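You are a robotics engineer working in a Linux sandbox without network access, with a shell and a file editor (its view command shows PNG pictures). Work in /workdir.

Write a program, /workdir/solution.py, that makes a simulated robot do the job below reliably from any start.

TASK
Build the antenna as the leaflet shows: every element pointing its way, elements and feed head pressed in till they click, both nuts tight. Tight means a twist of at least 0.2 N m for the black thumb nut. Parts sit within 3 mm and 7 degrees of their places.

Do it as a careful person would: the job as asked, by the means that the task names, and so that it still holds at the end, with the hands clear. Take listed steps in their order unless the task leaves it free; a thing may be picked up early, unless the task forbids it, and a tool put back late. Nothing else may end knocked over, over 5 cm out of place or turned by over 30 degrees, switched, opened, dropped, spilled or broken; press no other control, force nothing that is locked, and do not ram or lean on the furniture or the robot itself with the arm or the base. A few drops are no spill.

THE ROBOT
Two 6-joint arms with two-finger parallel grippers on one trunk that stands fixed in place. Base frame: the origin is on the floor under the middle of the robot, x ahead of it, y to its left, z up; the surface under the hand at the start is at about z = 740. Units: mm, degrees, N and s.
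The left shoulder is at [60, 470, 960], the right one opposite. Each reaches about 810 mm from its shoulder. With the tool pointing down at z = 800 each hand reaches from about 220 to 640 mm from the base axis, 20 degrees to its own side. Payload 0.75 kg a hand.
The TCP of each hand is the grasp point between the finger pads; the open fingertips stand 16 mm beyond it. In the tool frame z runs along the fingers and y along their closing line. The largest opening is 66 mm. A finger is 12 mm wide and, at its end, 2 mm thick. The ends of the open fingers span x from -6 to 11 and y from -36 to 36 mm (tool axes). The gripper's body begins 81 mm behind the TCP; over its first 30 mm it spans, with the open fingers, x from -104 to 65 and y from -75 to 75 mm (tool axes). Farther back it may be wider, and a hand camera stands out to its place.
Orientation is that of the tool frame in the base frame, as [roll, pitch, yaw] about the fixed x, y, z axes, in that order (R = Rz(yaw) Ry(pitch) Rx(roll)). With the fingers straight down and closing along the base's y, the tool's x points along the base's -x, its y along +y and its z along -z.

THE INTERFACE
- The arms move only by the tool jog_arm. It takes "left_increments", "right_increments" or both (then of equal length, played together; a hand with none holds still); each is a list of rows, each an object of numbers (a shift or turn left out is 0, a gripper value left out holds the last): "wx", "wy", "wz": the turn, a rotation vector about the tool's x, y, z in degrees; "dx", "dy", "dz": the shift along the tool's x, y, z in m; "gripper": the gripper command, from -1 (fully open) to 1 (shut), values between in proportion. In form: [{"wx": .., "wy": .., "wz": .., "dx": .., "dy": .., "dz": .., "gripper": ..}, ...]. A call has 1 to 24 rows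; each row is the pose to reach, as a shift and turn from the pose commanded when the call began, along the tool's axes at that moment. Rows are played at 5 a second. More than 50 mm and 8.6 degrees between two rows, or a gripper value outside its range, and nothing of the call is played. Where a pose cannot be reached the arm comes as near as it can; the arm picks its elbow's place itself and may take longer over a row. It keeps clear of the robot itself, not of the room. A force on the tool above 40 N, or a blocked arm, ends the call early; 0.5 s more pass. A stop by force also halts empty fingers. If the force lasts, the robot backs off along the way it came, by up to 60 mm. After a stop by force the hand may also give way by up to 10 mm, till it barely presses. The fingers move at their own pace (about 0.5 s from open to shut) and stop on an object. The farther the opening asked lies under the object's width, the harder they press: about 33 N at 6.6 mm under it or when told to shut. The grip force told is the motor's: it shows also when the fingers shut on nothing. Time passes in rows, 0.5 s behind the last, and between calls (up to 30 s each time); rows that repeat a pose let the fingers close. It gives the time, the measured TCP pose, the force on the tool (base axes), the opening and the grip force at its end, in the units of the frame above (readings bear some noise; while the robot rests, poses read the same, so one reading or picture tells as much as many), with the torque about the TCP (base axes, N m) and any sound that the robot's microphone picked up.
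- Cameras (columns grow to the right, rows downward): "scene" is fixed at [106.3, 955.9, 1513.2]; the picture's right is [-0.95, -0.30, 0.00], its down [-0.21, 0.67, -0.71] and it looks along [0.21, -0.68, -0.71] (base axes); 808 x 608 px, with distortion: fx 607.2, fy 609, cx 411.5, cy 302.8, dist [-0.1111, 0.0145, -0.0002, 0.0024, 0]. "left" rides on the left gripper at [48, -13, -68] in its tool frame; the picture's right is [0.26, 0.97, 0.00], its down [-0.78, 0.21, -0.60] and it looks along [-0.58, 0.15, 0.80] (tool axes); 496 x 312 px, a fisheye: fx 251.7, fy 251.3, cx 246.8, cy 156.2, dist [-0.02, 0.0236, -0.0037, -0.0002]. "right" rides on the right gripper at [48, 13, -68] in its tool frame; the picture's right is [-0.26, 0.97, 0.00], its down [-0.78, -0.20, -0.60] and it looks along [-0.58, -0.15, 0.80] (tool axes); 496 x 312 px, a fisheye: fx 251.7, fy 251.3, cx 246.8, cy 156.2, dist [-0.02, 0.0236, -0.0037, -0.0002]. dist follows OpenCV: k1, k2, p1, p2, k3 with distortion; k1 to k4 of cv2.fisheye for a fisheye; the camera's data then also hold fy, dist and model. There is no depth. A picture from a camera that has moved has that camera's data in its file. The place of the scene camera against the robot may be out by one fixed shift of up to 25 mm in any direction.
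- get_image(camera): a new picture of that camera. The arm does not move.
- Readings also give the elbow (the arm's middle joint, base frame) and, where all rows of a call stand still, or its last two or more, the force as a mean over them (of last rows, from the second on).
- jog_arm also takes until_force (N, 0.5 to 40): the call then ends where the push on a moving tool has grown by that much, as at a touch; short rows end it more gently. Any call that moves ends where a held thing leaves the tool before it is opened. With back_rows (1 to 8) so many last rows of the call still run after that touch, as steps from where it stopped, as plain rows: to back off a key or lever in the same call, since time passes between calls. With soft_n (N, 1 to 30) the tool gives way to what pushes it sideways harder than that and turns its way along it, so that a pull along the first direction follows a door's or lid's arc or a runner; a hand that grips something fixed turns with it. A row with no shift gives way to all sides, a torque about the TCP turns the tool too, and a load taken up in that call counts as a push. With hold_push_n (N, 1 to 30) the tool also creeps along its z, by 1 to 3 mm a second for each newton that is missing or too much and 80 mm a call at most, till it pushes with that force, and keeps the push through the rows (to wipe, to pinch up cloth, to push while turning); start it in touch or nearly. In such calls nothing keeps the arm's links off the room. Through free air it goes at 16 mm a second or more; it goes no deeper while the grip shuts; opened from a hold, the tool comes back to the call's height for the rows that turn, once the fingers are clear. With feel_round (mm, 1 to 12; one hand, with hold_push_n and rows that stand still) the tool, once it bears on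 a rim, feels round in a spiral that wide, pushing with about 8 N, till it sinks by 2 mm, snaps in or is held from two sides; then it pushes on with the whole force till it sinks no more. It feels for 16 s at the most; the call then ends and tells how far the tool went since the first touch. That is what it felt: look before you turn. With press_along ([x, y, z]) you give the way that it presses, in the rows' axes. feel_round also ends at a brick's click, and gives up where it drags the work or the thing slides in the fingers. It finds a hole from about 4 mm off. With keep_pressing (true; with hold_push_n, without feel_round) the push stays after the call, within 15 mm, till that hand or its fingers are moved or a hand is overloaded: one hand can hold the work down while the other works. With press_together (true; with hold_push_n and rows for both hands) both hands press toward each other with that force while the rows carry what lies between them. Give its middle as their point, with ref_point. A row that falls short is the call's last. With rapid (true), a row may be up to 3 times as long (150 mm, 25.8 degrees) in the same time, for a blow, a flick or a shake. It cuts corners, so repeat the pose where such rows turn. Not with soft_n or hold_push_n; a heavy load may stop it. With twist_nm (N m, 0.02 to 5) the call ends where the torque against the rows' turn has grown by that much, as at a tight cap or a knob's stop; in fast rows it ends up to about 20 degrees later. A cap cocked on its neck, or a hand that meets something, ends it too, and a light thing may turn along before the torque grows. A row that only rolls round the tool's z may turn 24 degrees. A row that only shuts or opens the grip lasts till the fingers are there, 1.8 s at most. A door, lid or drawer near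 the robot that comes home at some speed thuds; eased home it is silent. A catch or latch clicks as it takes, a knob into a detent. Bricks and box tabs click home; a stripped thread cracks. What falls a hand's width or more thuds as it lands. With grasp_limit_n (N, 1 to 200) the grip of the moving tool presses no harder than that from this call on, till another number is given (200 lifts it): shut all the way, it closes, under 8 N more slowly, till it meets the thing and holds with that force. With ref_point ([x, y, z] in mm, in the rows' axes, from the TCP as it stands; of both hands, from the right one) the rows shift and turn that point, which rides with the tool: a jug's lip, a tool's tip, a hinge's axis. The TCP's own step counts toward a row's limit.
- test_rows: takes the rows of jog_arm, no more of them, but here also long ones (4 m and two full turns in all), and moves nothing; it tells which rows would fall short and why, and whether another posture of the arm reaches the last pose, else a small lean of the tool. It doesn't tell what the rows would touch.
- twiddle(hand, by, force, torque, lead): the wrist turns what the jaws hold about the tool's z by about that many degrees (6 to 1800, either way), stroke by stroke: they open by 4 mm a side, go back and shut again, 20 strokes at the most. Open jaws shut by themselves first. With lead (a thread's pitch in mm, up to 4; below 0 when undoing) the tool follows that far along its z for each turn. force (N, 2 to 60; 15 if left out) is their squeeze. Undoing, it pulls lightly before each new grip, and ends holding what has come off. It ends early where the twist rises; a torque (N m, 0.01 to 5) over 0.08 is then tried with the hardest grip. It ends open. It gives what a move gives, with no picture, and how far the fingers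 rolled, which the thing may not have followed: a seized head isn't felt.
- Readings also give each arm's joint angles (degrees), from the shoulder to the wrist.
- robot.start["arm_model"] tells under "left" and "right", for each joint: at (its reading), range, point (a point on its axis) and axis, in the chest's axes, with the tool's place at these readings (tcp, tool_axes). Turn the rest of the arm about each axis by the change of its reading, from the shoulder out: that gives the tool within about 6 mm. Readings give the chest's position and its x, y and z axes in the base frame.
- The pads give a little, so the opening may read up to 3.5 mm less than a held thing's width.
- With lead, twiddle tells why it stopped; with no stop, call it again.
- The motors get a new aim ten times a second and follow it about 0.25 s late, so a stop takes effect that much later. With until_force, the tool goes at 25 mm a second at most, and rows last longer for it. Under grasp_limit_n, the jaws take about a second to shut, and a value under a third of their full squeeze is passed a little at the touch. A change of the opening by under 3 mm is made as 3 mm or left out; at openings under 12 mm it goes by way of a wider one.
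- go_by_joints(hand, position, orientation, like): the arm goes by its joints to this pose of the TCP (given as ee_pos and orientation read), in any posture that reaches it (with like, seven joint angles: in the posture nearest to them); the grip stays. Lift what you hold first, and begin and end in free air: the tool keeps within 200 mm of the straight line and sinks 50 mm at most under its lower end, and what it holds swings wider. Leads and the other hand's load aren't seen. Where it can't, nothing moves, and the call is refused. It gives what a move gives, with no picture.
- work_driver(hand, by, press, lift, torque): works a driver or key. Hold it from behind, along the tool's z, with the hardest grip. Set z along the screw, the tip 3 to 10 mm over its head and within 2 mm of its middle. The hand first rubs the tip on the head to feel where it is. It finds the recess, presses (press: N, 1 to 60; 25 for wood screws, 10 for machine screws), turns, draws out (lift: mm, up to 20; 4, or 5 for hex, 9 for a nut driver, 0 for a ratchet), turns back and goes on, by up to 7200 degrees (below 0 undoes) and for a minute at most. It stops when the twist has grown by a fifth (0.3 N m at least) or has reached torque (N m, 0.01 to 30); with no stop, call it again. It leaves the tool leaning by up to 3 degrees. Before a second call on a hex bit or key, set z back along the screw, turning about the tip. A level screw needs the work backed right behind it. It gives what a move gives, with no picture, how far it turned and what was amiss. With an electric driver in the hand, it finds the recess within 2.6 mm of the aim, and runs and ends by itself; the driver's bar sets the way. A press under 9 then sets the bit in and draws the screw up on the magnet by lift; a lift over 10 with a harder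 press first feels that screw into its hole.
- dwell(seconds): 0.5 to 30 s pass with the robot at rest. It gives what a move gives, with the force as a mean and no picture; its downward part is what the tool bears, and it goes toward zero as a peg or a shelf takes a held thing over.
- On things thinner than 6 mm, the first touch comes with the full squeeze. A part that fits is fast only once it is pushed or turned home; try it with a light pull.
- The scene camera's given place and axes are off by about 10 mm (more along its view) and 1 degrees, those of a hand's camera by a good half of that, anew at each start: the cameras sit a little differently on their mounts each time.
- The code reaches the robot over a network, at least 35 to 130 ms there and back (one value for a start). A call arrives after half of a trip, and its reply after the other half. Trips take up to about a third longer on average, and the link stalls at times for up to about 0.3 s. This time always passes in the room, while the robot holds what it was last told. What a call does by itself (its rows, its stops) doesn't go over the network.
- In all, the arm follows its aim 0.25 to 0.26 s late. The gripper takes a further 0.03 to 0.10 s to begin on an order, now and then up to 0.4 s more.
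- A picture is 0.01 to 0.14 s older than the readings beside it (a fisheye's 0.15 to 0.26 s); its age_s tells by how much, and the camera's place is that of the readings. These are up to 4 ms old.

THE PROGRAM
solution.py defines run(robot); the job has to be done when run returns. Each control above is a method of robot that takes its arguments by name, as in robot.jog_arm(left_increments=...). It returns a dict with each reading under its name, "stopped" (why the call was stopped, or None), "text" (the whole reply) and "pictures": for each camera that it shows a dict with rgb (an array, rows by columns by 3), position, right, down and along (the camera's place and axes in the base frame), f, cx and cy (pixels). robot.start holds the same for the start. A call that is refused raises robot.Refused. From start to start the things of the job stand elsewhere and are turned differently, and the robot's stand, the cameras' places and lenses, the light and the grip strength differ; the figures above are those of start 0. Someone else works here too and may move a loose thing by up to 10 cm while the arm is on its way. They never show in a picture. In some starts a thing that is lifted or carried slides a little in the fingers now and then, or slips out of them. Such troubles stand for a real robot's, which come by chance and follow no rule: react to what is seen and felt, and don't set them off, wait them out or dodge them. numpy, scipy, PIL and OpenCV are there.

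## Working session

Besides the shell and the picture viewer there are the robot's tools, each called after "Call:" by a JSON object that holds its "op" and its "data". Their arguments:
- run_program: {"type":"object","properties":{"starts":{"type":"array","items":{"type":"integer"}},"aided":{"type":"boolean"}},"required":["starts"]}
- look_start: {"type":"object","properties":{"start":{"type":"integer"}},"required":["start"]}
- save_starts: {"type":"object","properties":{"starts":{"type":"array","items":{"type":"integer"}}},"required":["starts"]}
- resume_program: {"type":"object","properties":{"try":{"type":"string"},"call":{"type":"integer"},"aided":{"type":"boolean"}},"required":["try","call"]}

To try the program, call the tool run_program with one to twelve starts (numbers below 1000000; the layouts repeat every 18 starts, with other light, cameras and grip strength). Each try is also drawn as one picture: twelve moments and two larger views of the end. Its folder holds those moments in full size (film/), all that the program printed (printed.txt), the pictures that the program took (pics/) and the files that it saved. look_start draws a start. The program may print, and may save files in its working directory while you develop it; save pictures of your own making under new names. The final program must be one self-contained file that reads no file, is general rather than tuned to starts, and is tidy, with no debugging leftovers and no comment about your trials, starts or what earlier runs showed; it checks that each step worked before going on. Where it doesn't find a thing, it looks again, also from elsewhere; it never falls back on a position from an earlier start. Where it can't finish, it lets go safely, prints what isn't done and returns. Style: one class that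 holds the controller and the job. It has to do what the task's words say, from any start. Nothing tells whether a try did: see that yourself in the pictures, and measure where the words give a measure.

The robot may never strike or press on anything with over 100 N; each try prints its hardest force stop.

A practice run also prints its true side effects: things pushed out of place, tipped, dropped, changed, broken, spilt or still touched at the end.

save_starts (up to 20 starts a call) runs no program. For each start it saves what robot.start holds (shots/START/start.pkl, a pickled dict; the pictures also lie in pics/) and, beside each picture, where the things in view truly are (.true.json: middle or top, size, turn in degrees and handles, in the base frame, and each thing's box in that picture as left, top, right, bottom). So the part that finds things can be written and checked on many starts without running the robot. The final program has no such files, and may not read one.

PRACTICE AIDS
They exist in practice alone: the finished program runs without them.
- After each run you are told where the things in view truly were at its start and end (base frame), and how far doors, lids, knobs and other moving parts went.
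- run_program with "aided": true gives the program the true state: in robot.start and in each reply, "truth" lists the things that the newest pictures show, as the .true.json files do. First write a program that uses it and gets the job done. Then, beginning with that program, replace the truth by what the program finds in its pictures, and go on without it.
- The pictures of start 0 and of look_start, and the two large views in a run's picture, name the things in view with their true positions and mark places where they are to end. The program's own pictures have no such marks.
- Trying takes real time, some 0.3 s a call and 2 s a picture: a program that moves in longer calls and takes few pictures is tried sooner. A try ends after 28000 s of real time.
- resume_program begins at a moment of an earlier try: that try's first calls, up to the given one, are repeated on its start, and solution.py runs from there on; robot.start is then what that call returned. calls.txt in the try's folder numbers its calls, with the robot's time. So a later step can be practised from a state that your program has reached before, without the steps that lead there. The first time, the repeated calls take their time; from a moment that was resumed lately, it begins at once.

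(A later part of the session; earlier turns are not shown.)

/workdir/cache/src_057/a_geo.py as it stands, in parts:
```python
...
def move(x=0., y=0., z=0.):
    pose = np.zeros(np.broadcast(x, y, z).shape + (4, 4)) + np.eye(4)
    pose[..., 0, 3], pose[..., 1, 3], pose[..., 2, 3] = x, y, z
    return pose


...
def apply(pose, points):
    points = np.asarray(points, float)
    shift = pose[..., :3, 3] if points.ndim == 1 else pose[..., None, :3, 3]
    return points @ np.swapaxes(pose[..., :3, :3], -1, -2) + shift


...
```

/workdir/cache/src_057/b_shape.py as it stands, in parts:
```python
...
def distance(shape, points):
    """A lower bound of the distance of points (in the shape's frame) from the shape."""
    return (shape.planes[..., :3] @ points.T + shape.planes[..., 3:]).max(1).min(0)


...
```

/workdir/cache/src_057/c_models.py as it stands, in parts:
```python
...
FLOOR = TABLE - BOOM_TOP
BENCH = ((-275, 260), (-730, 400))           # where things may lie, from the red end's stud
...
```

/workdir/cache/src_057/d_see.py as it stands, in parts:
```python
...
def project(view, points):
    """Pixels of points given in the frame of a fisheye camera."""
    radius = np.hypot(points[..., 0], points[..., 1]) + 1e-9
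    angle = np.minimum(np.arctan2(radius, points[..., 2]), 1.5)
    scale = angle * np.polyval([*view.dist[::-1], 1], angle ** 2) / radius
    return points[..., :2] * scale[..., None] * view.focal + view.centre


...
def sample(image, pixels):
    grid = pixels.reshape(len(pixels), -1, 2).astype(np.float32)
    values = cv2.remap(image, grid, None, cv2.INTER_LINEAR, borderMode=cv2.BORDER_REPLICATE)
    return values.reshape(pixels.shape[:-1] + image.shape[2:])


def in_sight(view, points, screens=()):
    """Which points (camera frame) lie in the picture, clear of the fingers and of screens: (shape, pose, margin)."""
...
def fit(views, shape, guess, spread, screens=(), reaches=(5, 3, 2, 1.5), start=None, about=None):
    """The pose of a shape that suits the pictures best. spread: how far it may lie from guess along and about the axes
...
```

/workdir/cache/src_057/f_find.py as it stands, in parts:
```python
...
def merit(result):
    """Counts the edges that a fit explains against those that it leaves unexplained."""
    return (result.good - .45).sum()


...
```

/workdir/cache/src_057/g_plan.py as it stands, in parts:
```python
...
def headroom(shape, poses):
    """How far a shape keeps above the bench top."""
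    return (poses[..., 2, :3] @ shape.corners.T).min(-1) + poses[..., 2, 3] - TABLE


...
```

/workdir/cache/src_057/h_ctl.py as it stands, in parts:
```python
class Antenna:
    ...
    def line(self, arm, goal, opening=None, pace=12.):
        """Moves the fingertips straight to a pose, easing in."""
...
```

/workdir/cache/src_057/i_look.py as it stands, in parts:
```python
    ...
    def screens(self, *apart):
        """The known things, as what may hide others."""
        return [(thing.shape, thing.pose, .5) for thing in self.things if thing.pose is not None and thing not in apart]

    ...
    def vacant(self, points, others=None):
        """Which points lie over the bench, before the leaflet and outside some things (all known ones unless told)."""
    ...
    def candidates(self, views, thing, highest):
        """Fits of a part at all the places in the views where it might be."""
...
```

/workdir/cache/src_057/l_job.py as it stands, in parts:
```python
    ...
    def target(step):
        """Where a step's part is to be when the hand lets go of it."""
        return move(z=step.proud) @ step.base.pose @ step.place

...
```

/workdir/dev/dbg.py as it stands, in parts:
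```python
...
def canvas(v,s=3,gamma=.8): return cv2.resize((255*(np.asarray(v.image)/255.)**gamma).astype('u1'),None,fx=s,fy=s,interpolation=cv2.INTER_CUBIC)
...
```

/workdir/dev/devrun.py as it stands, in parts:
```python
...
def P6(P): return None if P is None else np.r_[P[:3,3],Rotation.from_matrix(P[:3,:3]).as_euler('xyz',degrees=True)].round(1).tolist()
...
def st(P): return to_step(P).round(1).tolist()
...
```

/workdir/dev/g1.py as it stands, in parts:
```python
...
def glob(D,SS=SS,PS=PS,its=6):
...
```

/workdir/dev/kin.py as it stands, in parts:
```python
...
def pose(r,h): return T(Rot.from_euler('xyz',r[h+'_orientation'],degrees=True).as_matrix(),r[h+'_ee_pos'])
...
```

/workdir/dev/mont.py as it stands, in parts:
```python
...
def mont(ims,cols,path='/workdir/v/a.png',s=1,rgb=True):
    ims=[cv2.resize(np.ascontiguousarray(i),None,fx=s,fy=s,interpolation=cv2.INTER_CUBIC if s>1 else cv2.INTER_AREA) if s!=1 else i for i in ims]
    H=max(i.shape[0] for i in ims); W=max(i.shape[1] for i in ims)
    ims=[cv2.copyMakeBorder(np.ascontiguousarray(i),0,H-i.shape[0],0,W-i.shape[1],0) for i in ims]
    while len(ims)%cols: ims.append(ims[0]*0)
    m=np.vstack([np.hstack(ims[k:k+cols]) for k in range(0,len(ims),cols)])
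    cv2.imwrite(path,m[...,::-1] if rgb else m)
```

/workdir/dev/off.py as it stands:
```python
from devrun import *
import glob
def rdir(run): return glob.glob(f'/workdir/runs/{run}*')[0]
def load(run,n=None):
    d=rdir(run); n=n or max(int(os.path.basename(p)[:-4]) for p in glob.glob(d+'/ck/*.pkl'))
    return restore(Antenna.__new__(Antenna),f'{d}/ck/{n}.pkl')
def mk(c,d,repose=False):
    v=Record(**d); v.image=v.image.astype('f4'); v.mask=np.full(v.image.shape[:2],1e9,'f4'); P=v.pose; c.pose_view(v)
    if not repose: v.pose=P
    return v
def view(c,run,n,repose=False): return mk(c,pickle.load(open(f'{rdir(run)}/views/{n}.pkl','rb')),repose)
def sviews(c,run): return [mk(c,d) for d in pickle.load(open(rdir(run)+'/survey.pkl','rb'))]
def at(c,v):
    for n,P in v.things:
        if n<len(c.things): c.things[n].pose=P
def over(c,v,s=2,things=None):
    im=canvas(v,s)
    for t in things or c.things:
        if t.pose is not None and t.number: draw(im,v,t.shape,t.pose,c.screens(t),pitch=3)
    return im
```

View /workdir/runs/057_start206/film.png

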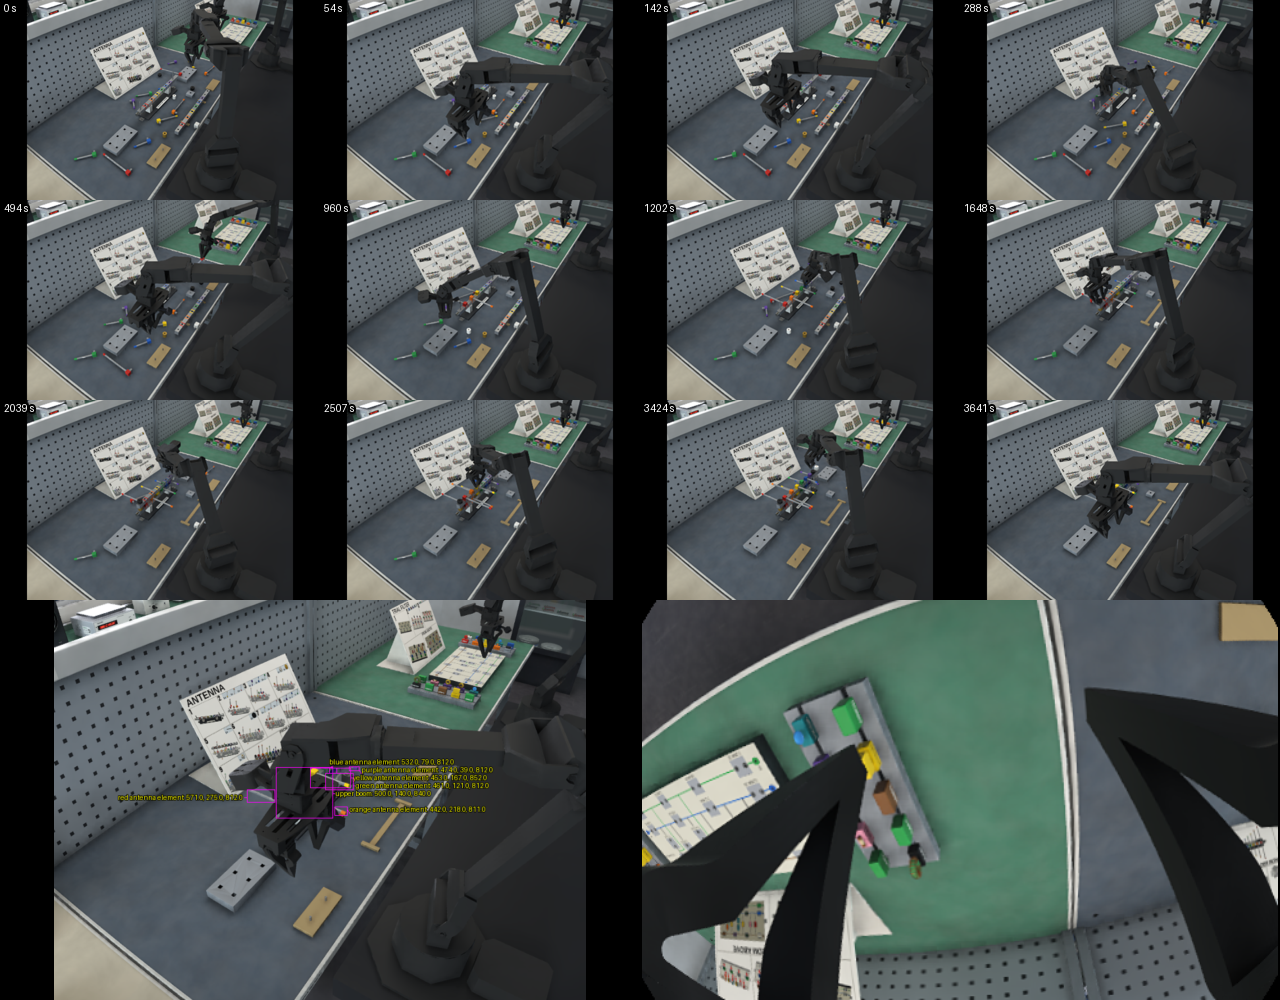

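```bash
cd /workdir/dev; export OMP_NUM_THREADS=1 OPENBLAS_NUM_THREADS=1; cat lg.py; cat presses.py; cat ../src/e_kin.py; grep -n "feed_head" -A12 ../src/c_models.py | head -60; grep -n "def base_plate" -A8 ../src/c_models.py
```

```text
from off import *
def log(run):
    L=[]; f=open(f'/workdir/runs/{run}/log.pkl','rb')
    while 1:
        try: L.append(pickle.load(f))
        except EOFError: return L
def tool(r,a):
    T=move(*r[a+'_ee_pos']); T[:3,:3]=Rotation.from_euler('xyz',r[a+'_orientation'],degrees=True).as_matrix(); return T
def show(run,a,b):
    for n,name,who,k,r in log(run):
        if a<=n<=b and name=='jog_arm':
            arm='left' if 'left_increments' in k else 'right'; cnt,row=k[arm+'_increments']; T=tool(r,arm)
            print(n,who,arm[0],cnt,np.round([row[x]*s for x,s in zip(('dx','dy','dz','wx','wy','wz'),(1e3,)*3+(1,)*3)],1).tolist(),{x[:6]:y for x,y in k.items() if 'incr' not in x and x!='press_along'},'tip',(T@TIP)[:3,3].round(1).tolist(),'J',solve_joints(1 if arm=='left' else -1,T).round(1).tolist(),'F',np.round(r[arm+'_contact_force']).astype(int).tolist(),r[arm+'_gripper_width'],'STOP'*bool(r['stopped']))
if __name__=='__main__': show(sys.argv[1],int(sys.argv[2]),int(sys.argv[3]))
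import sys,re,glob
for d in sorted(glob.glob('/workdir/runs/%s*'%sys.argv[1])):
    print(d[-7:]); route=''
    for l in open(d+'/notes.txt'):
        if ' route ' in l: route=l
        if 'jog_arm' in l and 'hold_p' in l: call=l
        if l.startswith('   press') and ('element' in route or 'feed' in route) and 'feel' in call:
            w=route.split(); m=re.findall(r'([lr]) w(\d+) p(\[.*?\]) z(\[.*?\])',route)[-1]
            went=re.search(r'went: (\[.*?\])',call)
            a,b=re.findall(r'\[.*?\]',l)
            ok='True' in l
            if len(sys.argv)>2 and ok: continue
            print(' ',w[0],w[2][:3],m[0],m[2].replace(' ',''),m[3].replace(' ',''),went and went.group(1).replace(' ',''),b.replace(' ',''),'OK' if ok else '--',l.split()[-1])

# ---------------------------------------------------------------- the arms

DOWN = np.diag([-1., 1., -1., 1.])
TIP = move(3.8, 0, 15.6)                    # the grip frame, midway between the fingertips, in the tool frame
UPPER_ARM, FOREARM, HAND, BEND = 305.853, 300., 199.744, 11.227
LOWEST = np.array([-170, -95, 23, -165, 14, -170])
HIGHEST = np.array([170, 66, 170, 165, 121, 170])
SAG = np.array([0, .75, .3, 0, 0, 0])        # how far each joint rests from its aim, friction aside
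FRICTION = np.array([.13, .9, .22, .08, .2, .12])   # how far each joint lags behind its aim
CAUTION = np.array([.8, .25, .8, .8, .8, .8])       # the share of that lag that is left out when a nudge turns back
STIFFNESS = np.array([4.7, 4.7, 4.7, 1.9, 1.9, 1.9])    # N m per degree
OPEN = 66.
# An arm's errors: joint offsets, give of the wrist joints under the hand's weight, the camera's seat.
USUAL_ERRORS = np.r_[0, -.2, -.15, 0, 0, 0, 0, -.3, 1.2, np.zeros(6)]
ERROR_SPREAD = np.r_[.9, .6, .6, 2, 1.6, 2.7, .3, .4, .3, [.3] * 3, [.2] * 3]


def links(side, joints):
    """The frames of the six joints (each turns about its own z or y) and of the tool."""
    joints = np.moveaxis(joints, -1, 0)
    frames = [move(60, 470 * side, 960) @ turn('z', joints[0])]
    frames.append(frames[-1] @ turn('y', joints[1] + BEND))
    frames.append(frames[-1] @ move(z=UPPER_ARM) @ turn('y', joints[2] - BEND))
    frames.append(frames[-1] @ move(z=FOREARM) @ turn('z', joints[3]))
    frames.append(frames[-1] @ turn('y', joints[4]))
    frames.append(frames[-1] @ turn('z', joints[5]))
    return frames + [frames[-1] @ move(z=HAND)]


def solve_joints(side, tool):
    """The joint angles for a pose of the tool, elbow up; out of reach, those of the stretched arm."""
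    x, y, z = np.moveaxis(tool[..., :3, 3] - HAND * tool[..., :3, 2] - (60, 470 * side, 960), -1, 0)
    cosine = (x * x + y * y + z * z - UPPER_ARM ** 2 - FOREARM ** 2) / (2 * UPPER_ARM * FOREARM)
    elbow = np.arccos(np.clip(cosine, -1, 1))
    shoulder = np.arctan2(np.hypot(x, y), z) - np.arctan2(FOREARM * np.sin(elbow), UPPER_ARM + FOREARM * np.cos(elbow))
    waist, shoulder, elbow = np.degrees([np.arctan2(y, x), shoulder, elbow])
    rest = np.moveaxis(turn('y', -shoulder - elbow) @ turn('z', -waist) @ tool, (-2, -1), (0, 1))
    wrist = np.arctan2([rest[1, 2], np.hypot(rest[0, 2], rest[1, 2]), rest[2, 1]], [rest[0, 2], rest[2, 2], -rest[2, 0]])
    return np.stack([waist, shoulder - BEND, elbow + BEND, *np.degrees(wrist)], -1)


def leeway(joints):
    """How far the joints are from the nearest of their limits."""
    return np.minimum(joints - LOWEST, HIGHEST - joints).min(-1)


def joint_path(side, stations, pace):
    """Joint angles that lead through the stations, in steps that move the fingertips by about pace."""
    path = [np.array(stations[:1])]
    for a, b in zip(stations, stations[1:]):
        poses = links(side, np.linspace(a, b, 9))[-1] @ TIP
        far, turned = gap(poses[:-1], poses[1:])
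        path.append(np.linspace(a, b, int(8 * np.maximum(far, 5 * turned).max() / pace) + 2)[1:])
    return np.vstack(path)


def give(side, joints):
    """How far the joints give way to a newton that lifts the fingertips."""
    heights = (links(side, joints + np.r_[np.zeros((1, 6)), np.eye(6)])[-1] @ TIP)[:, 2, 3]
    return np.degrees(heights[1:] - heights[0]) / 1000 / STIFFNESS


def joint_errors(side, joints, errors):
    """What has to be added to the readings of the joints to get their true angles."""
    frames = links(side, joints)
    lever = apply(frames[5], [-44, -3, 100]) - frames[3][..., :3, 3]
    torques = [.0069 * (lever[..., 0] * link[..., 1, axis] - lever[..., 1] * link[..., 0, axis])
               for link, axis in zip(frames[3:], (2, 1, 2))]
    return errors[:6] + np.stack([0 * torques[0]] * 3 + torques, -1) * np.r_[0, 0, 0, errors[6:9]]


def grip_pose(side, readings, errors):
    return links(side, readings + joint_errors(side, readings, errors))[-1] @ TIP


def calibrate(arms, boom):
    """Finds the arms' errors and the lower boom's place from all sightings of that boom."""
    def misfit(values):
        pose = move(*values[:2], BOOM_TOP) @ turn('z', values[2])
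        rows = [values[2:3]]
        for arm, errors in zip(arms, values[3:].reshape(2, -1)):
            rows.append((errors - USUAL_ERRORS) / ERROR_SPREAD)
            if arm.sightings:
                readings, seen, root = map(np.array, zip(*arm.sightings))
                cameras = grip_pose(arm.side, readings, errors) @ to_pose(errors[9:]) @ arm.mount
                off = np.einsum('nij,nj->ni', root, to_step(inv(cameras @ seen) @ pose))
                size = (off ** 2).sum(1, keepdims=True) / 30 + 1e-9
                rows.append((off * np.sqrt(np.log1p(size) / size)).ravel())
        return np.concatenate(rows)
    values = np.r_[to_step(boom)[[0, 1, 5]], arms[0].errors, arms[1].errors]
    values = least_squares(misfit, values, x_scale='jac', max_nfev=15).x
    arms[0].errors, arms[1].errors = values[3:].reshape(2, -1)
    return move(*values[:2], BOOM_TOP) @ turn('z', values[2])

69:def feed_head():
70-    """Its shaded sides are no brighter than the bench, so its outline is treated like that of bare metal."""
71-    shape = make_shape([(bevelled((11, 11, 11), 2.5), 'metal'), (box((-3.9, 3.9), (-3.9, 3.9), (-25, -11)), 'metal')],
72-                       outline(ring(4.1, 11.8, 12), 'brass'))
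73-    shape.patches = [(shape.patches[0][0], 'white'), shape.patches[1], (ring(2, 11.8, 4), 'brass')]
74-    return shape
75-
76-
77-def bore(end):
78-    """The marks of a hole for a stud, on the faces at a height and at its negative."""
79-    return [mark for side in (1, -1) for mark in outline(ring(3.4, side * (end + .05), 8), 'black')]
80-
81-
45:def base_plate():
46-    return make_shape([(box((-35, 35), (-312, -12), (FLOOR, FLOOR + 8)), 'black')], spacing=6)
47-
48-
49-def stand():
50-    solids = [(barrel(8, (16, 36), 12)[:, [0, 2, 1]] - [0, 0, 10], 'metal')]
51-    solids += [(box((-12, 12), (-12 - place, 12 - place), (FLOOR + 8, -20)), 'metal') for place in (68, 252)]
52-    solids += [(box((-10, 10), (-10 - place, 10 - place), (FLOOR, FLOOR + 5)), 'metal') for place in (2, 322)]
53-    return make_shape(solids)
```

```bash
cd /workdir/dev; export OMP_NUM_THREADS=1 OPENBLAS_NUM_THREADS=1; python3 lg.py 057_start206 1520 1557 | cut -c1-230; cat vv.py; cat zm.py
```

```text
1520 follow r 2 [-4.4, 0.5, -3.7, 0.3, -0.3, -0.4] {} tip [501.4, -36.2, 877.9] J [36.7, 45.9, 55.5, 27.0, 62.4, -65.8] F [2, 0, -2] 21.1 
1523 follow r 3 [11.3, 4.2, 19.4, -1.9, 1.2, 1.5] {} tip [499.9, -34.4, 879.0] J [36.9, 45.9, 55.5, 27.1, 62.4, -64.8] F [-9, -6, -1] 21.1 
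1524 follow r 2 [2.4, -3.1, 1.8, 0.3, 0.1, 0.2] {} tip [501.5, -34.0, 876.9] J [36.8, 46.6, 54.5, 27.0, 62.9, -64.8] F [-7, -4, 0] 21.1 
1525 follow r 2 [2.3, 1.8, 2.7, -0.4, 0.1, 0.0] {} tip [501.7, -34.3, 875.2] J [36.8, 46.6, 54.8, 27.1, 62.5, -65.1] F [1, 1, 2] 21.1 
1526 feel_in r 5 [0.0, 0.0, 0.0, 0.0, 0.0, 0.0] {'hold_p': 12, 'feel_r': 3} tip [501.2, -36.7, 863.7] J [36.1, 45.7, 59.5, 30.4, 58.3, -69.1] F [-6, -4, -1] 21.1 STOP
1527 follow r 5 [23.2, 9.2, 22.8, -2.7, 2.7, 1.0] {'until_': 38} tip [501.3, -36.9, 863.6] J [36.0, 45.7, 59.6, 30.6, 58.3, -69.2] F [5, 4, 13] 21.1 
1528 follow r 5 [13.3, 5.5, 14.1, -1.6, 1.5, 0.5] {'until_': 38} tip [501.4, -37.2, 862.9] J [36.0, 45.7, 59.9, 30.8, 58.0, -69.4] F [13, 10, 24] 21.1 
1529 follow r 3 [-48.2, -14.5, -57.9, 6.2, -5.9, -2.4] {} tip [501.1, -36.9, 862.9] J [36.1, 45.6, 60.0, 30.7, 57.9, -69.5] F [3, 4, -8] 21.1 
1530 set_fingers r 3 [0.0, 0.0, 0.0, 0.0, 0.0, 0.0] {} tip [501.7, -36.3, 867.5] J [36.1, 45.2, 60.0, 30.7, 57.8, -69.3] F [3, 2, -3] 31.0 
1531 follow r 5 [5.8, 2.0, -37.7, -0.6, 0.7, 0.0] {} tip [501.9, -57.3, 899.3] J [34.3, 40.4, 62.5, 30.3, 60.5, -69.9] F [10, 6, -1] 31.0 
1532 follow r 4 [-7.9, 2.5, 37.9, -2.1, 3.2, 0.9] {} tip [501.5, -33.9, 893.3] J [36.7, 45.1, 54.3, 27.2, 63.7, -64.7] F [-9, -6, 0] 0.0 
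1533 follow r 2 [2.9, -0.3, 7.2, -0.2, 0.3, 0.1] {} tip [500.7, -33.4, 885.5] J [36.9, 46.1, 53.8, 26.9, 63.9, -64.4] F [-8, -6, 0] 0.0 
1534 follow r 5 [7.0, 1.4, 11.3, -0.2, 0.2, -0.0] {} tip [502.4, -30.9, 881.0] J [37.0, 46.3, 54.4, 27.1, 62.4, -64.9] F [2, 0, 7] 0.0 
1535 follow r 5 [11.8, 4.9, 11.7, -1.6, 1.6, 0.4] {'until_': 38} tip [500.4, -31.3, 880.6] J [37.0, 46.3, 54.5, 27.2, 62.8, -65.2] F [-5, -4, 12] 0.0 
1536 follow r 5 [11.0, 5.5, 11.8, -1.7, 1.4, 0.6] {'until_': 38} tip [500.1, -31.4, 880.4] J [37.0, 46.3, 54.5, 27.3, 62.9, -65.0] F [1, 1, 19] 0.0 
1537 follow r 5 [13.1, 4.9, 14.8, -1.7, 1.6, 0.5] {'until_': 38} tip [500.2, -31.6, 880.4] J [36.9, 46.2, 54.9, 27.8, 62.6, -65.4] F [12, 9, 32] 0.0 
1538 follow r 5 [9.2, 3.1, 10.3, -1.2, 0.7, 0.5] {'until_': 38} tip [500.0, -31.4, 879.7] J [36.8, 46.2, 55.1, 28.4, 62.4, -65.8] F [-2, -1, -2] 0.0 STOP
1539 follow r 2 [-14.4, -4.2, -18.4, 1.8, -1.5, -0.9] {} tip [502.0, -29.8, 884.8] J [36.8, 46.2, 54.2, 28.3, 62.7, -65.8] F [0, 0, -4] 0.0 
1540 follow r 3 [0.5, 1.4, -2.2, -0.2, 1.6, -0.1] {} tip [502.7, -32.5, 885.4] J [36.9, 46.2, 53.6, 26.6, 63.6, -64.8] F [0, 0, -4] 0.0 
1541 follow r 5 [4.1, -0.0, -39.1, -0.2, 0.3, 0.2] {} tip [503.2, -52.4, 921.4] J [35.2, 41.6, 55.3, 26.7, 66.8, -65.1] F [9, 8, -1] 31.0 
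1542 follow r 24 [-6.4, 23.9, -24.5, 8.3, -20.8, 148.6] {} tip [480.9, -56.6, 949.2] J [40.7, 26.2, 78.0, 13.4, 44.9, 94.9] F [8, 6, 0] 66.0 
1543 follow r 8 [2.9, -4.4, -8.8, -3.2, -0.3, 30.7] {} tip [475.9, -60.4, 957.9] J [41.8, 22.8, 82.9, 10.5, 40.3, 128.6] F [5, 4, -1] 66.0 
1546 follow r 7 [-39.5, 3.0, 79.1, 21.7, 0.2, 0.1] {} tip [501.1, -56.1, 894.2] J [34.3, 41.7, 60.9, 28.2, 62.8, 111.3] F [-8, -6, -1] 66.0 
1549 follow r 4 [2.2, -1.1, 19.6, -0.2, -0.3, -0.0] {} tip [500.2, -46.0, 879.5] J [35.3, 44.0, 59.4, 28.0, 62.0, 111.8] F [-7, -6, 0] 31.0 
1550 follow r 5 [-0.6, -0.2, 19.6, -0.0, 0.1, 0.1] {} tip [499.6, -36.7, 861.3] J [36.2, 46.3, 58.7, 28.0, 60.1, 111.7] F [-7, -6, 1] 31.0 
1551 set_fingers r 3 [0.0, 0.0, 0.0, 0.0, 0.0, 0.0] {} tip [500.0, -36.5, 861.3] J [36.2, 46.4, 58.5, 28.0, 60.2, 112.2] F [-11, -10, 1] 21.1 
1552 follow r 2 [-0.5, -1.3, -0.1, 0.4, -0.1, -0.0] {} tip [500.0, -36.5, 861.4] J [36.1, 46.4, 58.6, 28.1, 60.1, 112.1] F [1, -2, 5] 21.1 
1553 follow r 8 [33.3, 1.9, -57.9, -1.4, 0.8, -0.8] {} tip [498.7, -42.2, 871.0] J [36.2, 46.5, 55.5, 25.3, 64.9, 115.3] F [6, 7, -29] 21.4 
1554 follow r 7 [-4.0, -0.8, -4.7, 1.2, -2.6, 0.7] {} tip [498.4, -44.0, 900.8] J [36.1, 45.6, 51.3, 24.1, 70.4, 117.7] F [-7, -4, -2] 0.0 STOP
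1555 follow r 4 [12.7, 3.1, -1.2, -3.4, 4.2, -1.3] {} tip [501.4, -33.8, 891.6] J [36.4, 44.8, 55.6, 26.6, 63.4, 115.0] F [9, 7, -2] 0.0 
1556 follow r 20 [56.8, -110.7, -32.5, 14.2, -33.7, -91.2] {} tip [388.9, -17.9, 937.8] J [58.5, 38.4, 53.7, -12.9, 80.8, 57.1] F [0, 0, -4] 65.5 
from off import *
run=sys.argv[1]; p=np.array(eval(sys.argv[2])); c=load(run); V=[view(c,run,n,True) for n in range(1,len(glob.glob(rdir(run)+'/views/*'))+1)]
V=nearest_views(V,p,[],4); print([v.n for v in V]); ims=[]
for v in V:
    im=over(c,v,3); x,y=(project(v,apply(inv(v.pose),p))*3).astype(int); im=np.pad(im,((250,250),(250,250),(0,0))); ims.append(im[y:y+500,x:x+500])
ims+=[0*ims[0]]*(4-len(ims)); cv2.imwrite("/workdir/v/a.png",np.vstack([np.hstack(ims[:2]),np.hstack(ims[2:])])[...,::-1])
from off import *
def zoom(items,cols=6,S=4,R=38,refit=True):
    ims=[]; C={}
    for run,n,k in items:
        c=C.get(run) or load(run); C[run]=c; v=view(c,run,n); at(c,v); t=c.things[k]; P=t.pose
        side=[a for a in c.arms if a.side==v.side][0]
        if refit: r=fit([v],t.shape,P,[2,.5,1.2,1,3,1],c.screens(t),(8,5,3,2,1.5),about=v.arms[v.side<0][0]); P=r.pose
        f=match_edges(v,edge_points(v,t.shape,P,c.screens(t)),1.5); cx,cy=project(v,apply(inv(v.pose)@P,np.zeros(3)))
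        M=np.array([[S,0,-(cx-R)*S],[0,S,-(cy-R)*S]]); im=cv2.warpAffine(v.image,M,(2*R*S,2*R*S),flags=cv2.INTER_CUBIC).clip(0,255).astype('u1')
        for p,nn,o,s,cr in zip(f.pixels,f.normals,f.offset,f.strength,f.crease):
            q=(M@np.r_[p,1]).astype(int); cv2.circle(im,tuple(q.tolist()),1,(0,0,255) if cr else (0,200,0) if s*np.exp(-o*o)>.5 else (255,0,0),-1)
        cv2.putText(im,f'{run[-2:]}:{n}'+(' %.2f/%d'%(r.score,r.count) if refit else ''),(5,15),0,.5,(255,255,0),2); ims.append(im)
    mont(ims,cols)
if __name__=='__main__':
    items=[]
    for a in sys.argv[1:]:
        if a.isdigit(): items.append((run,int(a),k))
        elif a[0]=='t': k=int(a[1:])
        else: run=a
    zoom(items)
```

```bash
cd /workdir/dev; export OMP_NUM_THREADS=1 OPENBLAS_NUM_THREADS=1; cat mont.py; cat > y1.py <<'E'
from off import *
run='057_start206'; c=load(run)
step=c.steps[-1]; goal=c.target(step); t=step.part; print(P6(goal))
ims=[]
for n in (170,171,172,173,174,175):
    v=view(c,run,n); at(c,v)
    r=fit([v],t.shape,goal@move(z=2),[3,3,3,3,3,3],c.screens(t),(6,4,2,1.5)); print(n,v.side,st(inv(goal)@r.pose),round(r.score,2),r.count)
    im=canvas(v,2); ims.append(im)
cv2.imwrite('/workdir/v/a.png',cv2.resize(np.vstack([np.hstack(ims[i:i+2]) for i in (0,2,4)])[...,::-1],None,fx=.75,fy=.75,interpolation=cv2.INTER_AREA))
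E
python3 y1.py; for d in ../runs/0[45]*; do [ -f $d/notes.txt ] && grep -H -B3 -A0 "did not snap" $d/notes.txt | grep -E "thumb|snap" | cut -c9-200; done
```

```text
import cv2, numpy as np
def mont(ims,cols,path='/workdir/v/a.png',s=1,rgb=True):
    ims=[cv2.resize(np.ascontiguousarray(i),None,fx=s,fy=s,interpolation=cv2.INTER_CUBIC if s>1 else cv2.INTER_AREA) if s!=1 else i for i in ims]
    H=max(i.shape[0] for i in ims); W=max(i.shape[1] for i in ims)
    ims=[cv2.copyMakeBorder(np.ascontiguousarray(i),0,H-i.shape[0],0,W-i.shape[1],0) for i in ims]
    while len(ims)%cols: ims.append(ims[0]*0)
    m=np.vstack([np.hstack(ims[k:k+cols]) for k in range(0,len(ims),cols)])
    cv2.imwrite(path,m[...,::-1] if rgb else m)
[505.0, -37.5, 861.2, -0.0, -0.0, -0.3]
170 -1 [0.3, -1.3, 1.6, -0.7, -0.0, 0.2] 0.91 48
171 -1 [-0.5, -1.5, 2.9, -0.1, -0.3, 0.4] 0.88 69
172 -1 [0.7, -2.3, 4.2, 0.4, 0.3, -0.0] 0.75 45
173 -1 [1.0, -0.7, 4.6, -0.2, -0.3, 0.1] 0.68 44
174 1 [0.0, 0.0, 2.0, -0.0, 0.0, -0.0] 0.0 0
175 1 [0.0, 0.0, 2.0, -0.0, 0.0, -0.0] 0.0 0
040_start103/notes.txt-   press thumb calls 5 [ -8.1   6.6 -17.4] no [0,1,2][2,-2,15][10,-7,25][10,-9,35][10,-9,36]
040_start103/notes.txt:!! the purple element did not snap in
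044_start113/notes.txt-   press thumb calls 4 [-0.1  0.8 -0.1] no [-5,2,19][2,2,28][-1,1,37][-2,0,-1]
044_start113/notes.txt:!! the red element did not snap in
055_start134/notes.txt-   press thumb calls 5 [-2.1  1.8  0.5] no [1,0,12][9,-3,17][10,-5,24][14,-8,30][15,-10,33]
055_start134/notes.txt:!! the red element did not snap in
055_start134/notes.txt-   press thumb calls 4 [1.8 2.6 6.5] no [0,-1,14][0,-1,22][12,8,33][-5,-3,-1]
055_start134/notes.txt:!! the white feed head did not snap in
057_start206/notes.txt-   press thumb calls 4 [-0.4  1.1  3.8] no [-5,-4,12][1,1,19][12,9,32][-2,-1,-2]
057_start206/notes.txt:!! the white feed head did not snap in
```

View /workdir/v/a.png

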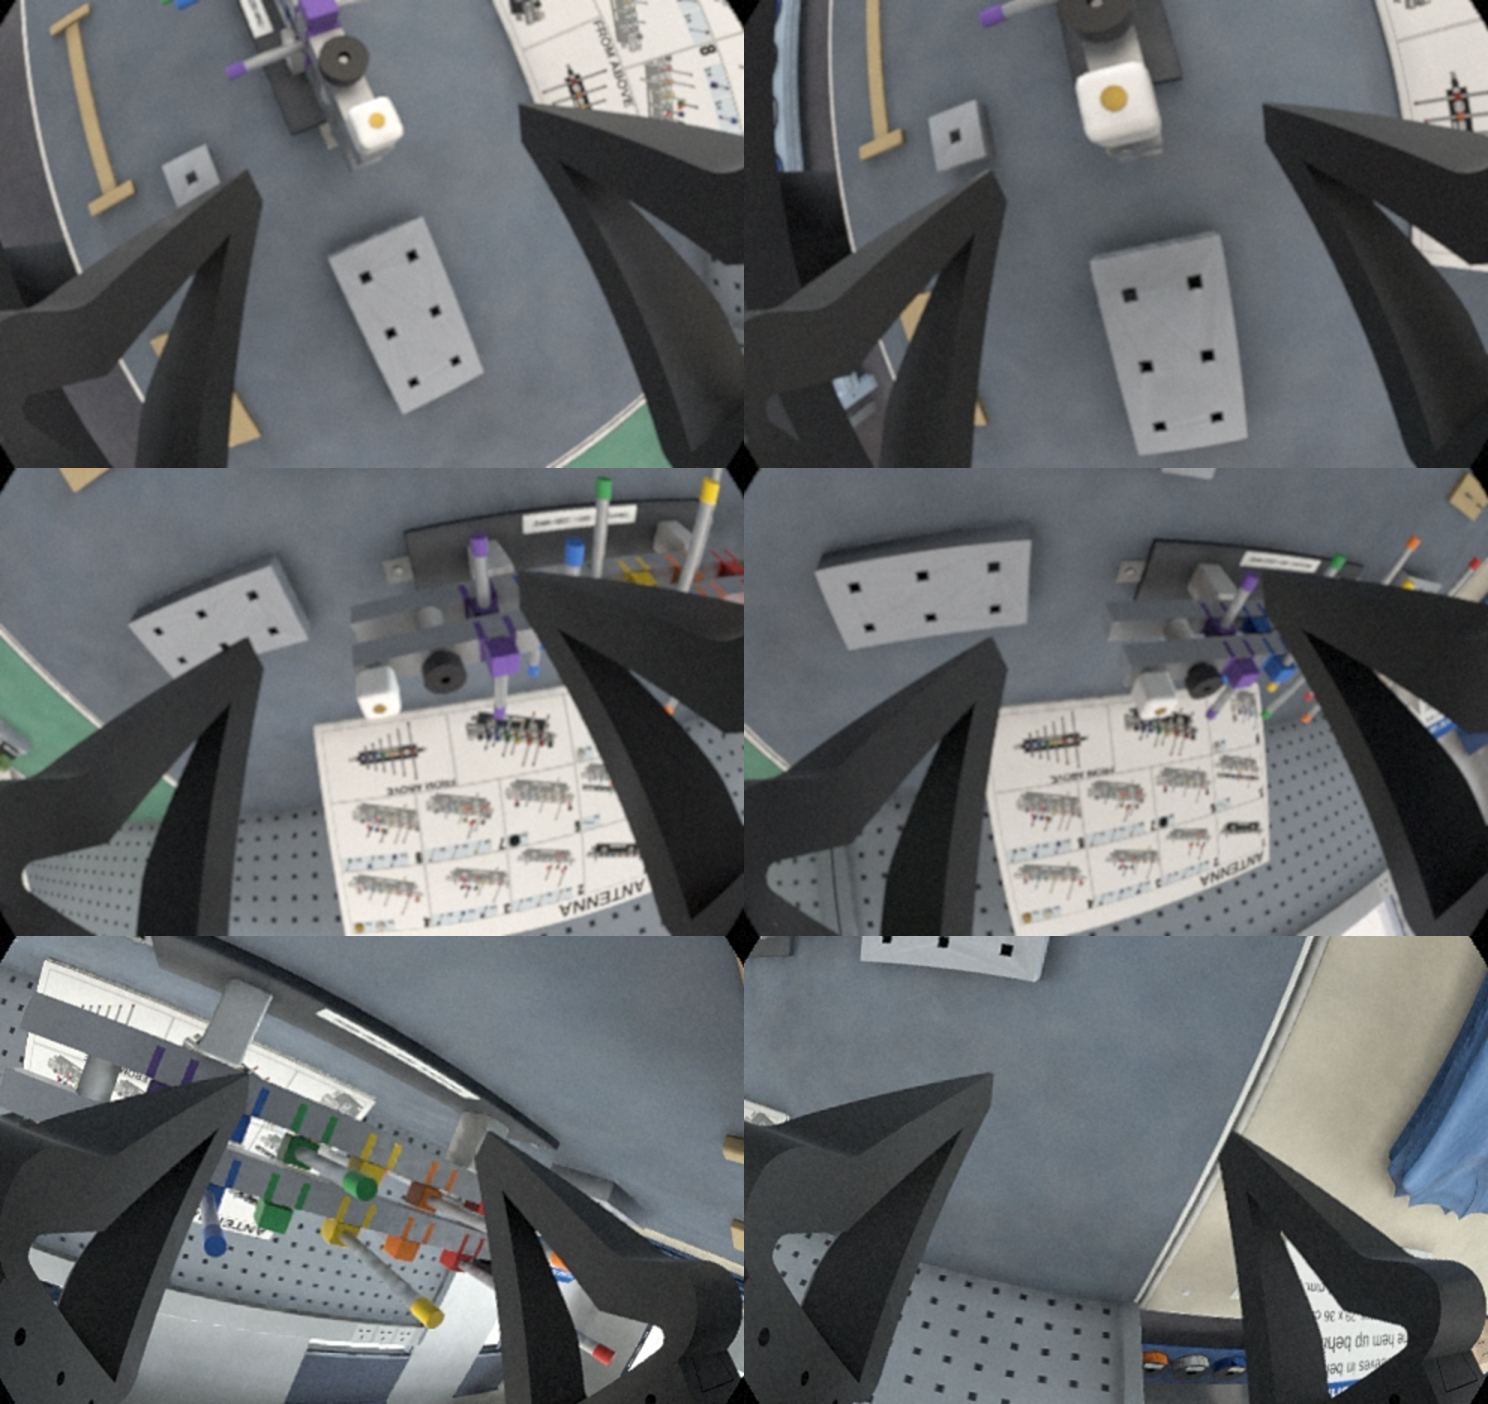

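```bash
cd /workdir/dev; export OMP_NUM_THREADS=1 OPENBLAS_NUM_THREADS=1; cat > y2.py <<'E'
from off import *
run='057_start206'; c=load(run)
step=c.steps[-1]; step.begun=True; goal=c.target(step); t=step.part; print(P6(goal))
V=[view(c,run,n) for n in (172,173)]; at(c,V[-1]); t.last_seen=goal[:3,3]
for r in c.candidates(V,t,140): print(P6(r.pose),round(r.score,2),r.count,round(merit(r),1),c.vacant(apply(r.pose,t.shape.bounds[0,1]*(.8,0,0))), c.vacant(r.pose[:3,3]), min(distance(o.shape,apply(inv(o.pose)@r.pose,t.shape.cloud)).min() for o in c.things if o.pose is not None).round(1), headroom(t.shape,r.pose).round(1))
print(BENCH,P6(c.boom.pose))
E
python3 y2.py; for d in ../runs/0[45]*; do [ -f $d/notes.txt ] && awk -v d=${d:8} '/ route /{r=$3" "$4} /press thumb/{print d, r, $0}' $d/notes.txt | grep feed | cut -c1-170; done | tail -60
```

```text
[505.0, -37.5, 861.2, -0.0, -0.0, -0.3]
[478.0, 121.6, 756.1, -150.0, -0.9, -123.0] 0.5 38 1.8 True True -4.0 2.2
[385.3, -1.5, 768.4, 0.0, 0.0, 0.0] 0.0 0 0.0 True True -8.4 3.4
[504.0, -39.7, 866.0, 86.9, 1.6, 179.6] 0.53 96 7.6 True True 4.1 114.3
((-275, 260), (-730, 400)) [506.7, 312.0, 810.0, 0.0, 0.0, -0.2]
040_start100 white feed    press thumb calls 2 [-2.   1.1 -1.8] SNAP [8,-3,17][11,-5,22]
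040_start101 white feed    press thumb calls 2 [-0.8  0.2 -3.6] SNAP [3,4,12][0,0,16]
040_start102 white feed    press thumb calls 2 [-1.   1.1 -3.1] SNAP [1,-1,18][4,-4,23]
040_start104 white feed    press thumb calls 2 [ 0.9 -1.1 -0.7] SNAP [4,-2,13][5,-1,22]
040_start105 white feed    press thumb calls 2 [-0.9  1.8 -4.7] SNAP [-6,7,13][-5,4,16]
040_start115 white feed    press thumb calls 2 [-0.6 -0.1 -2.6] SNAP [2,3,16][8,9,24]
040_start116 white feed    press thumb calls 3 [-2.  -1.6 -1.7] SNAP [-1,0,12][10,7,21][14,12,30]
040_start78 white feed    press thumb calls 2 [ 2.6  4.2 -3.2] SNAP [2,-3,13][1,-1,20]
044_start110 white feed    press thumb calls 1 [-0.2  1.3 -0.6] SNAP [-1,2,15]
044_start111 white feed    press thumb calls 2 [-5.8  0.8 -4.8] SNAP [2,2,13][5,3,22]
044_start121 white feed    press thumb calls 2 [-0.7 -1.  -4.8] SNAP [3,0,16][4,-1,21]
044_start126 white feed    press thumb calls 2 [-1.1  1.2 -1.5] SNAP [1,0,13][2,-1,19]
055_start134 white feed    press thumb calls 4 [-2.7  2.8  3.1] no [6,8,19][-1,1,20][-3,-4,25][-6,-7,-2]
055_start134 white feed    press thumb calls 4 [1.8 2.6 6.5] no [0,-1,14][0,-1,22][12,8,33][-5,-3,-1]
055_start134 white feed    press thumb calls 2 [-2.1 -1.3 -5.2] SNAP [4,6,20][10,11,27]
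055_start146 white feed    press thumb calls 2 [ 0.3  1.6 -1.6] SNAP [-1,3,14][0,-1,18]
055_start170 white feed    press thumb calls 3 [-2.   0.2 -3.8] SNAP [0,1,14][7,6,21][12,10,29]
057_start160 white feed    press thumb calls 2 [ 3.6 -2.5 -0.5] SNAP [0,-1,12][3,-1,18]
057_start161 white feed    press thumb calls 3 [-2.9  1.  -1.5] SNAP [7,-3,16][3,-2,19][11,-7,30]
057_start165 white feed    press thumb calls 2 [-2.6  0.1 -4.7] SNAP [-1,0,13][0,2,16]
057_start206 white feed    press thumb calls 4 [-0.4  1.1  3.8] no [-5,-4,12][1,1,19][12,9,32][-2,-1,-2]
057_start224 white feed    press thumb calls 2 [-1.9 -2.4 -2.7] SNAP [-3,-1,10][14,11,24]
```

```bash
cd /workdir/dev; export OMP_NUM_THREADS=1 OPENBLAS_NUM_THREADS=1; cat > y3.py <<'E'
from off import *
from mont import mont
ims=[]
for d in sorted(glob.glob('/workdir/runs/057_*'))+sorted(glob.glob('/workdir/runs/055_*'))[:2]:
    run=os.path.basename(d); n=min(int(os.path.basename(p)[:-4]) for p in glob.glob(d+'/ck/*.pkl')); c=load(run,n)
    V=[view(c,run,k,True) for k in range(1,c.nv+1)]
    X,Y=np.meshgrid(np.arange(-50,50,.5),np.arange(0,-320,-.5),indexing='ij'); cells=apply(c.boom.pose,np.c_[X.ravel(),Y.ravel(),np.full(X.size,FLOOR+8)])
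    scr=[(t.shape,t.pose,.5) for t in c.things if t.kind in('lower boom',)]
    tot=0;W=1e-30
    for v in V:
        a=apply(inv(v.pose),cells); w=(in_sight(v,a,scr)*(100*(v.pose[2,3]-748)/(a**2).sum(1))**10)[:,None]
        tot=tot+w*sample(v.image,project(v,a.reshape(X.shape+(3,)))).reshape(-1,3); W=W+w
    im=(tot/W).reshape(X.shape+(3,)).clip(0,255).astype('u1')
    for y in range(0,320,50): cv2.line(im,(y*2,0),(y*2,12),(255,0,0))
    for x in range(-40,41,10): cv2.line(im,(0,(x+50)*2),(12,(x+50)*2),(255,0,0))
    g=im[30:78].mean(2); m=g>g.max()*.7; m[:,:180]=0; m[:,470:]=0
    r,cc=np.nonzero(m); 
    if len(r): print(run,np.percentile(r,[1,99])/2+15-50,-np.percentile(cc,[1,99])/2)
    ims.append(im)
mont(ims,2)
E
python3 y3.py
```

```text
057_start158 [-32.  -16.5] [-109.5 -218. ]
057_start159 [-32. -16.] [-110.   -217.73]
057_start160 [-32.  -16.5] [-110. -218.]
057_start161 [-31.5 -16.5] [-110. -218.]
057_start164 [-34.  -16.5] [-110.  -218.5]
057_start165 [-32.  -16.5] [-110.08 -218.  ]
057_start167 [-32.  -16.5] [-110. -218.]
057_start168 [-32.  -16.5] [-110.  -217.5]
057_start206 [-31.5 -16.5] [-110. -218.]
057_start224 [-32.  -16.5] [-110.  -217.5]
055_start134 [-32. -16.] [-110.   -217.71]
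055_start146 [-32.5 -17. ] [-110.  -218.5]
```

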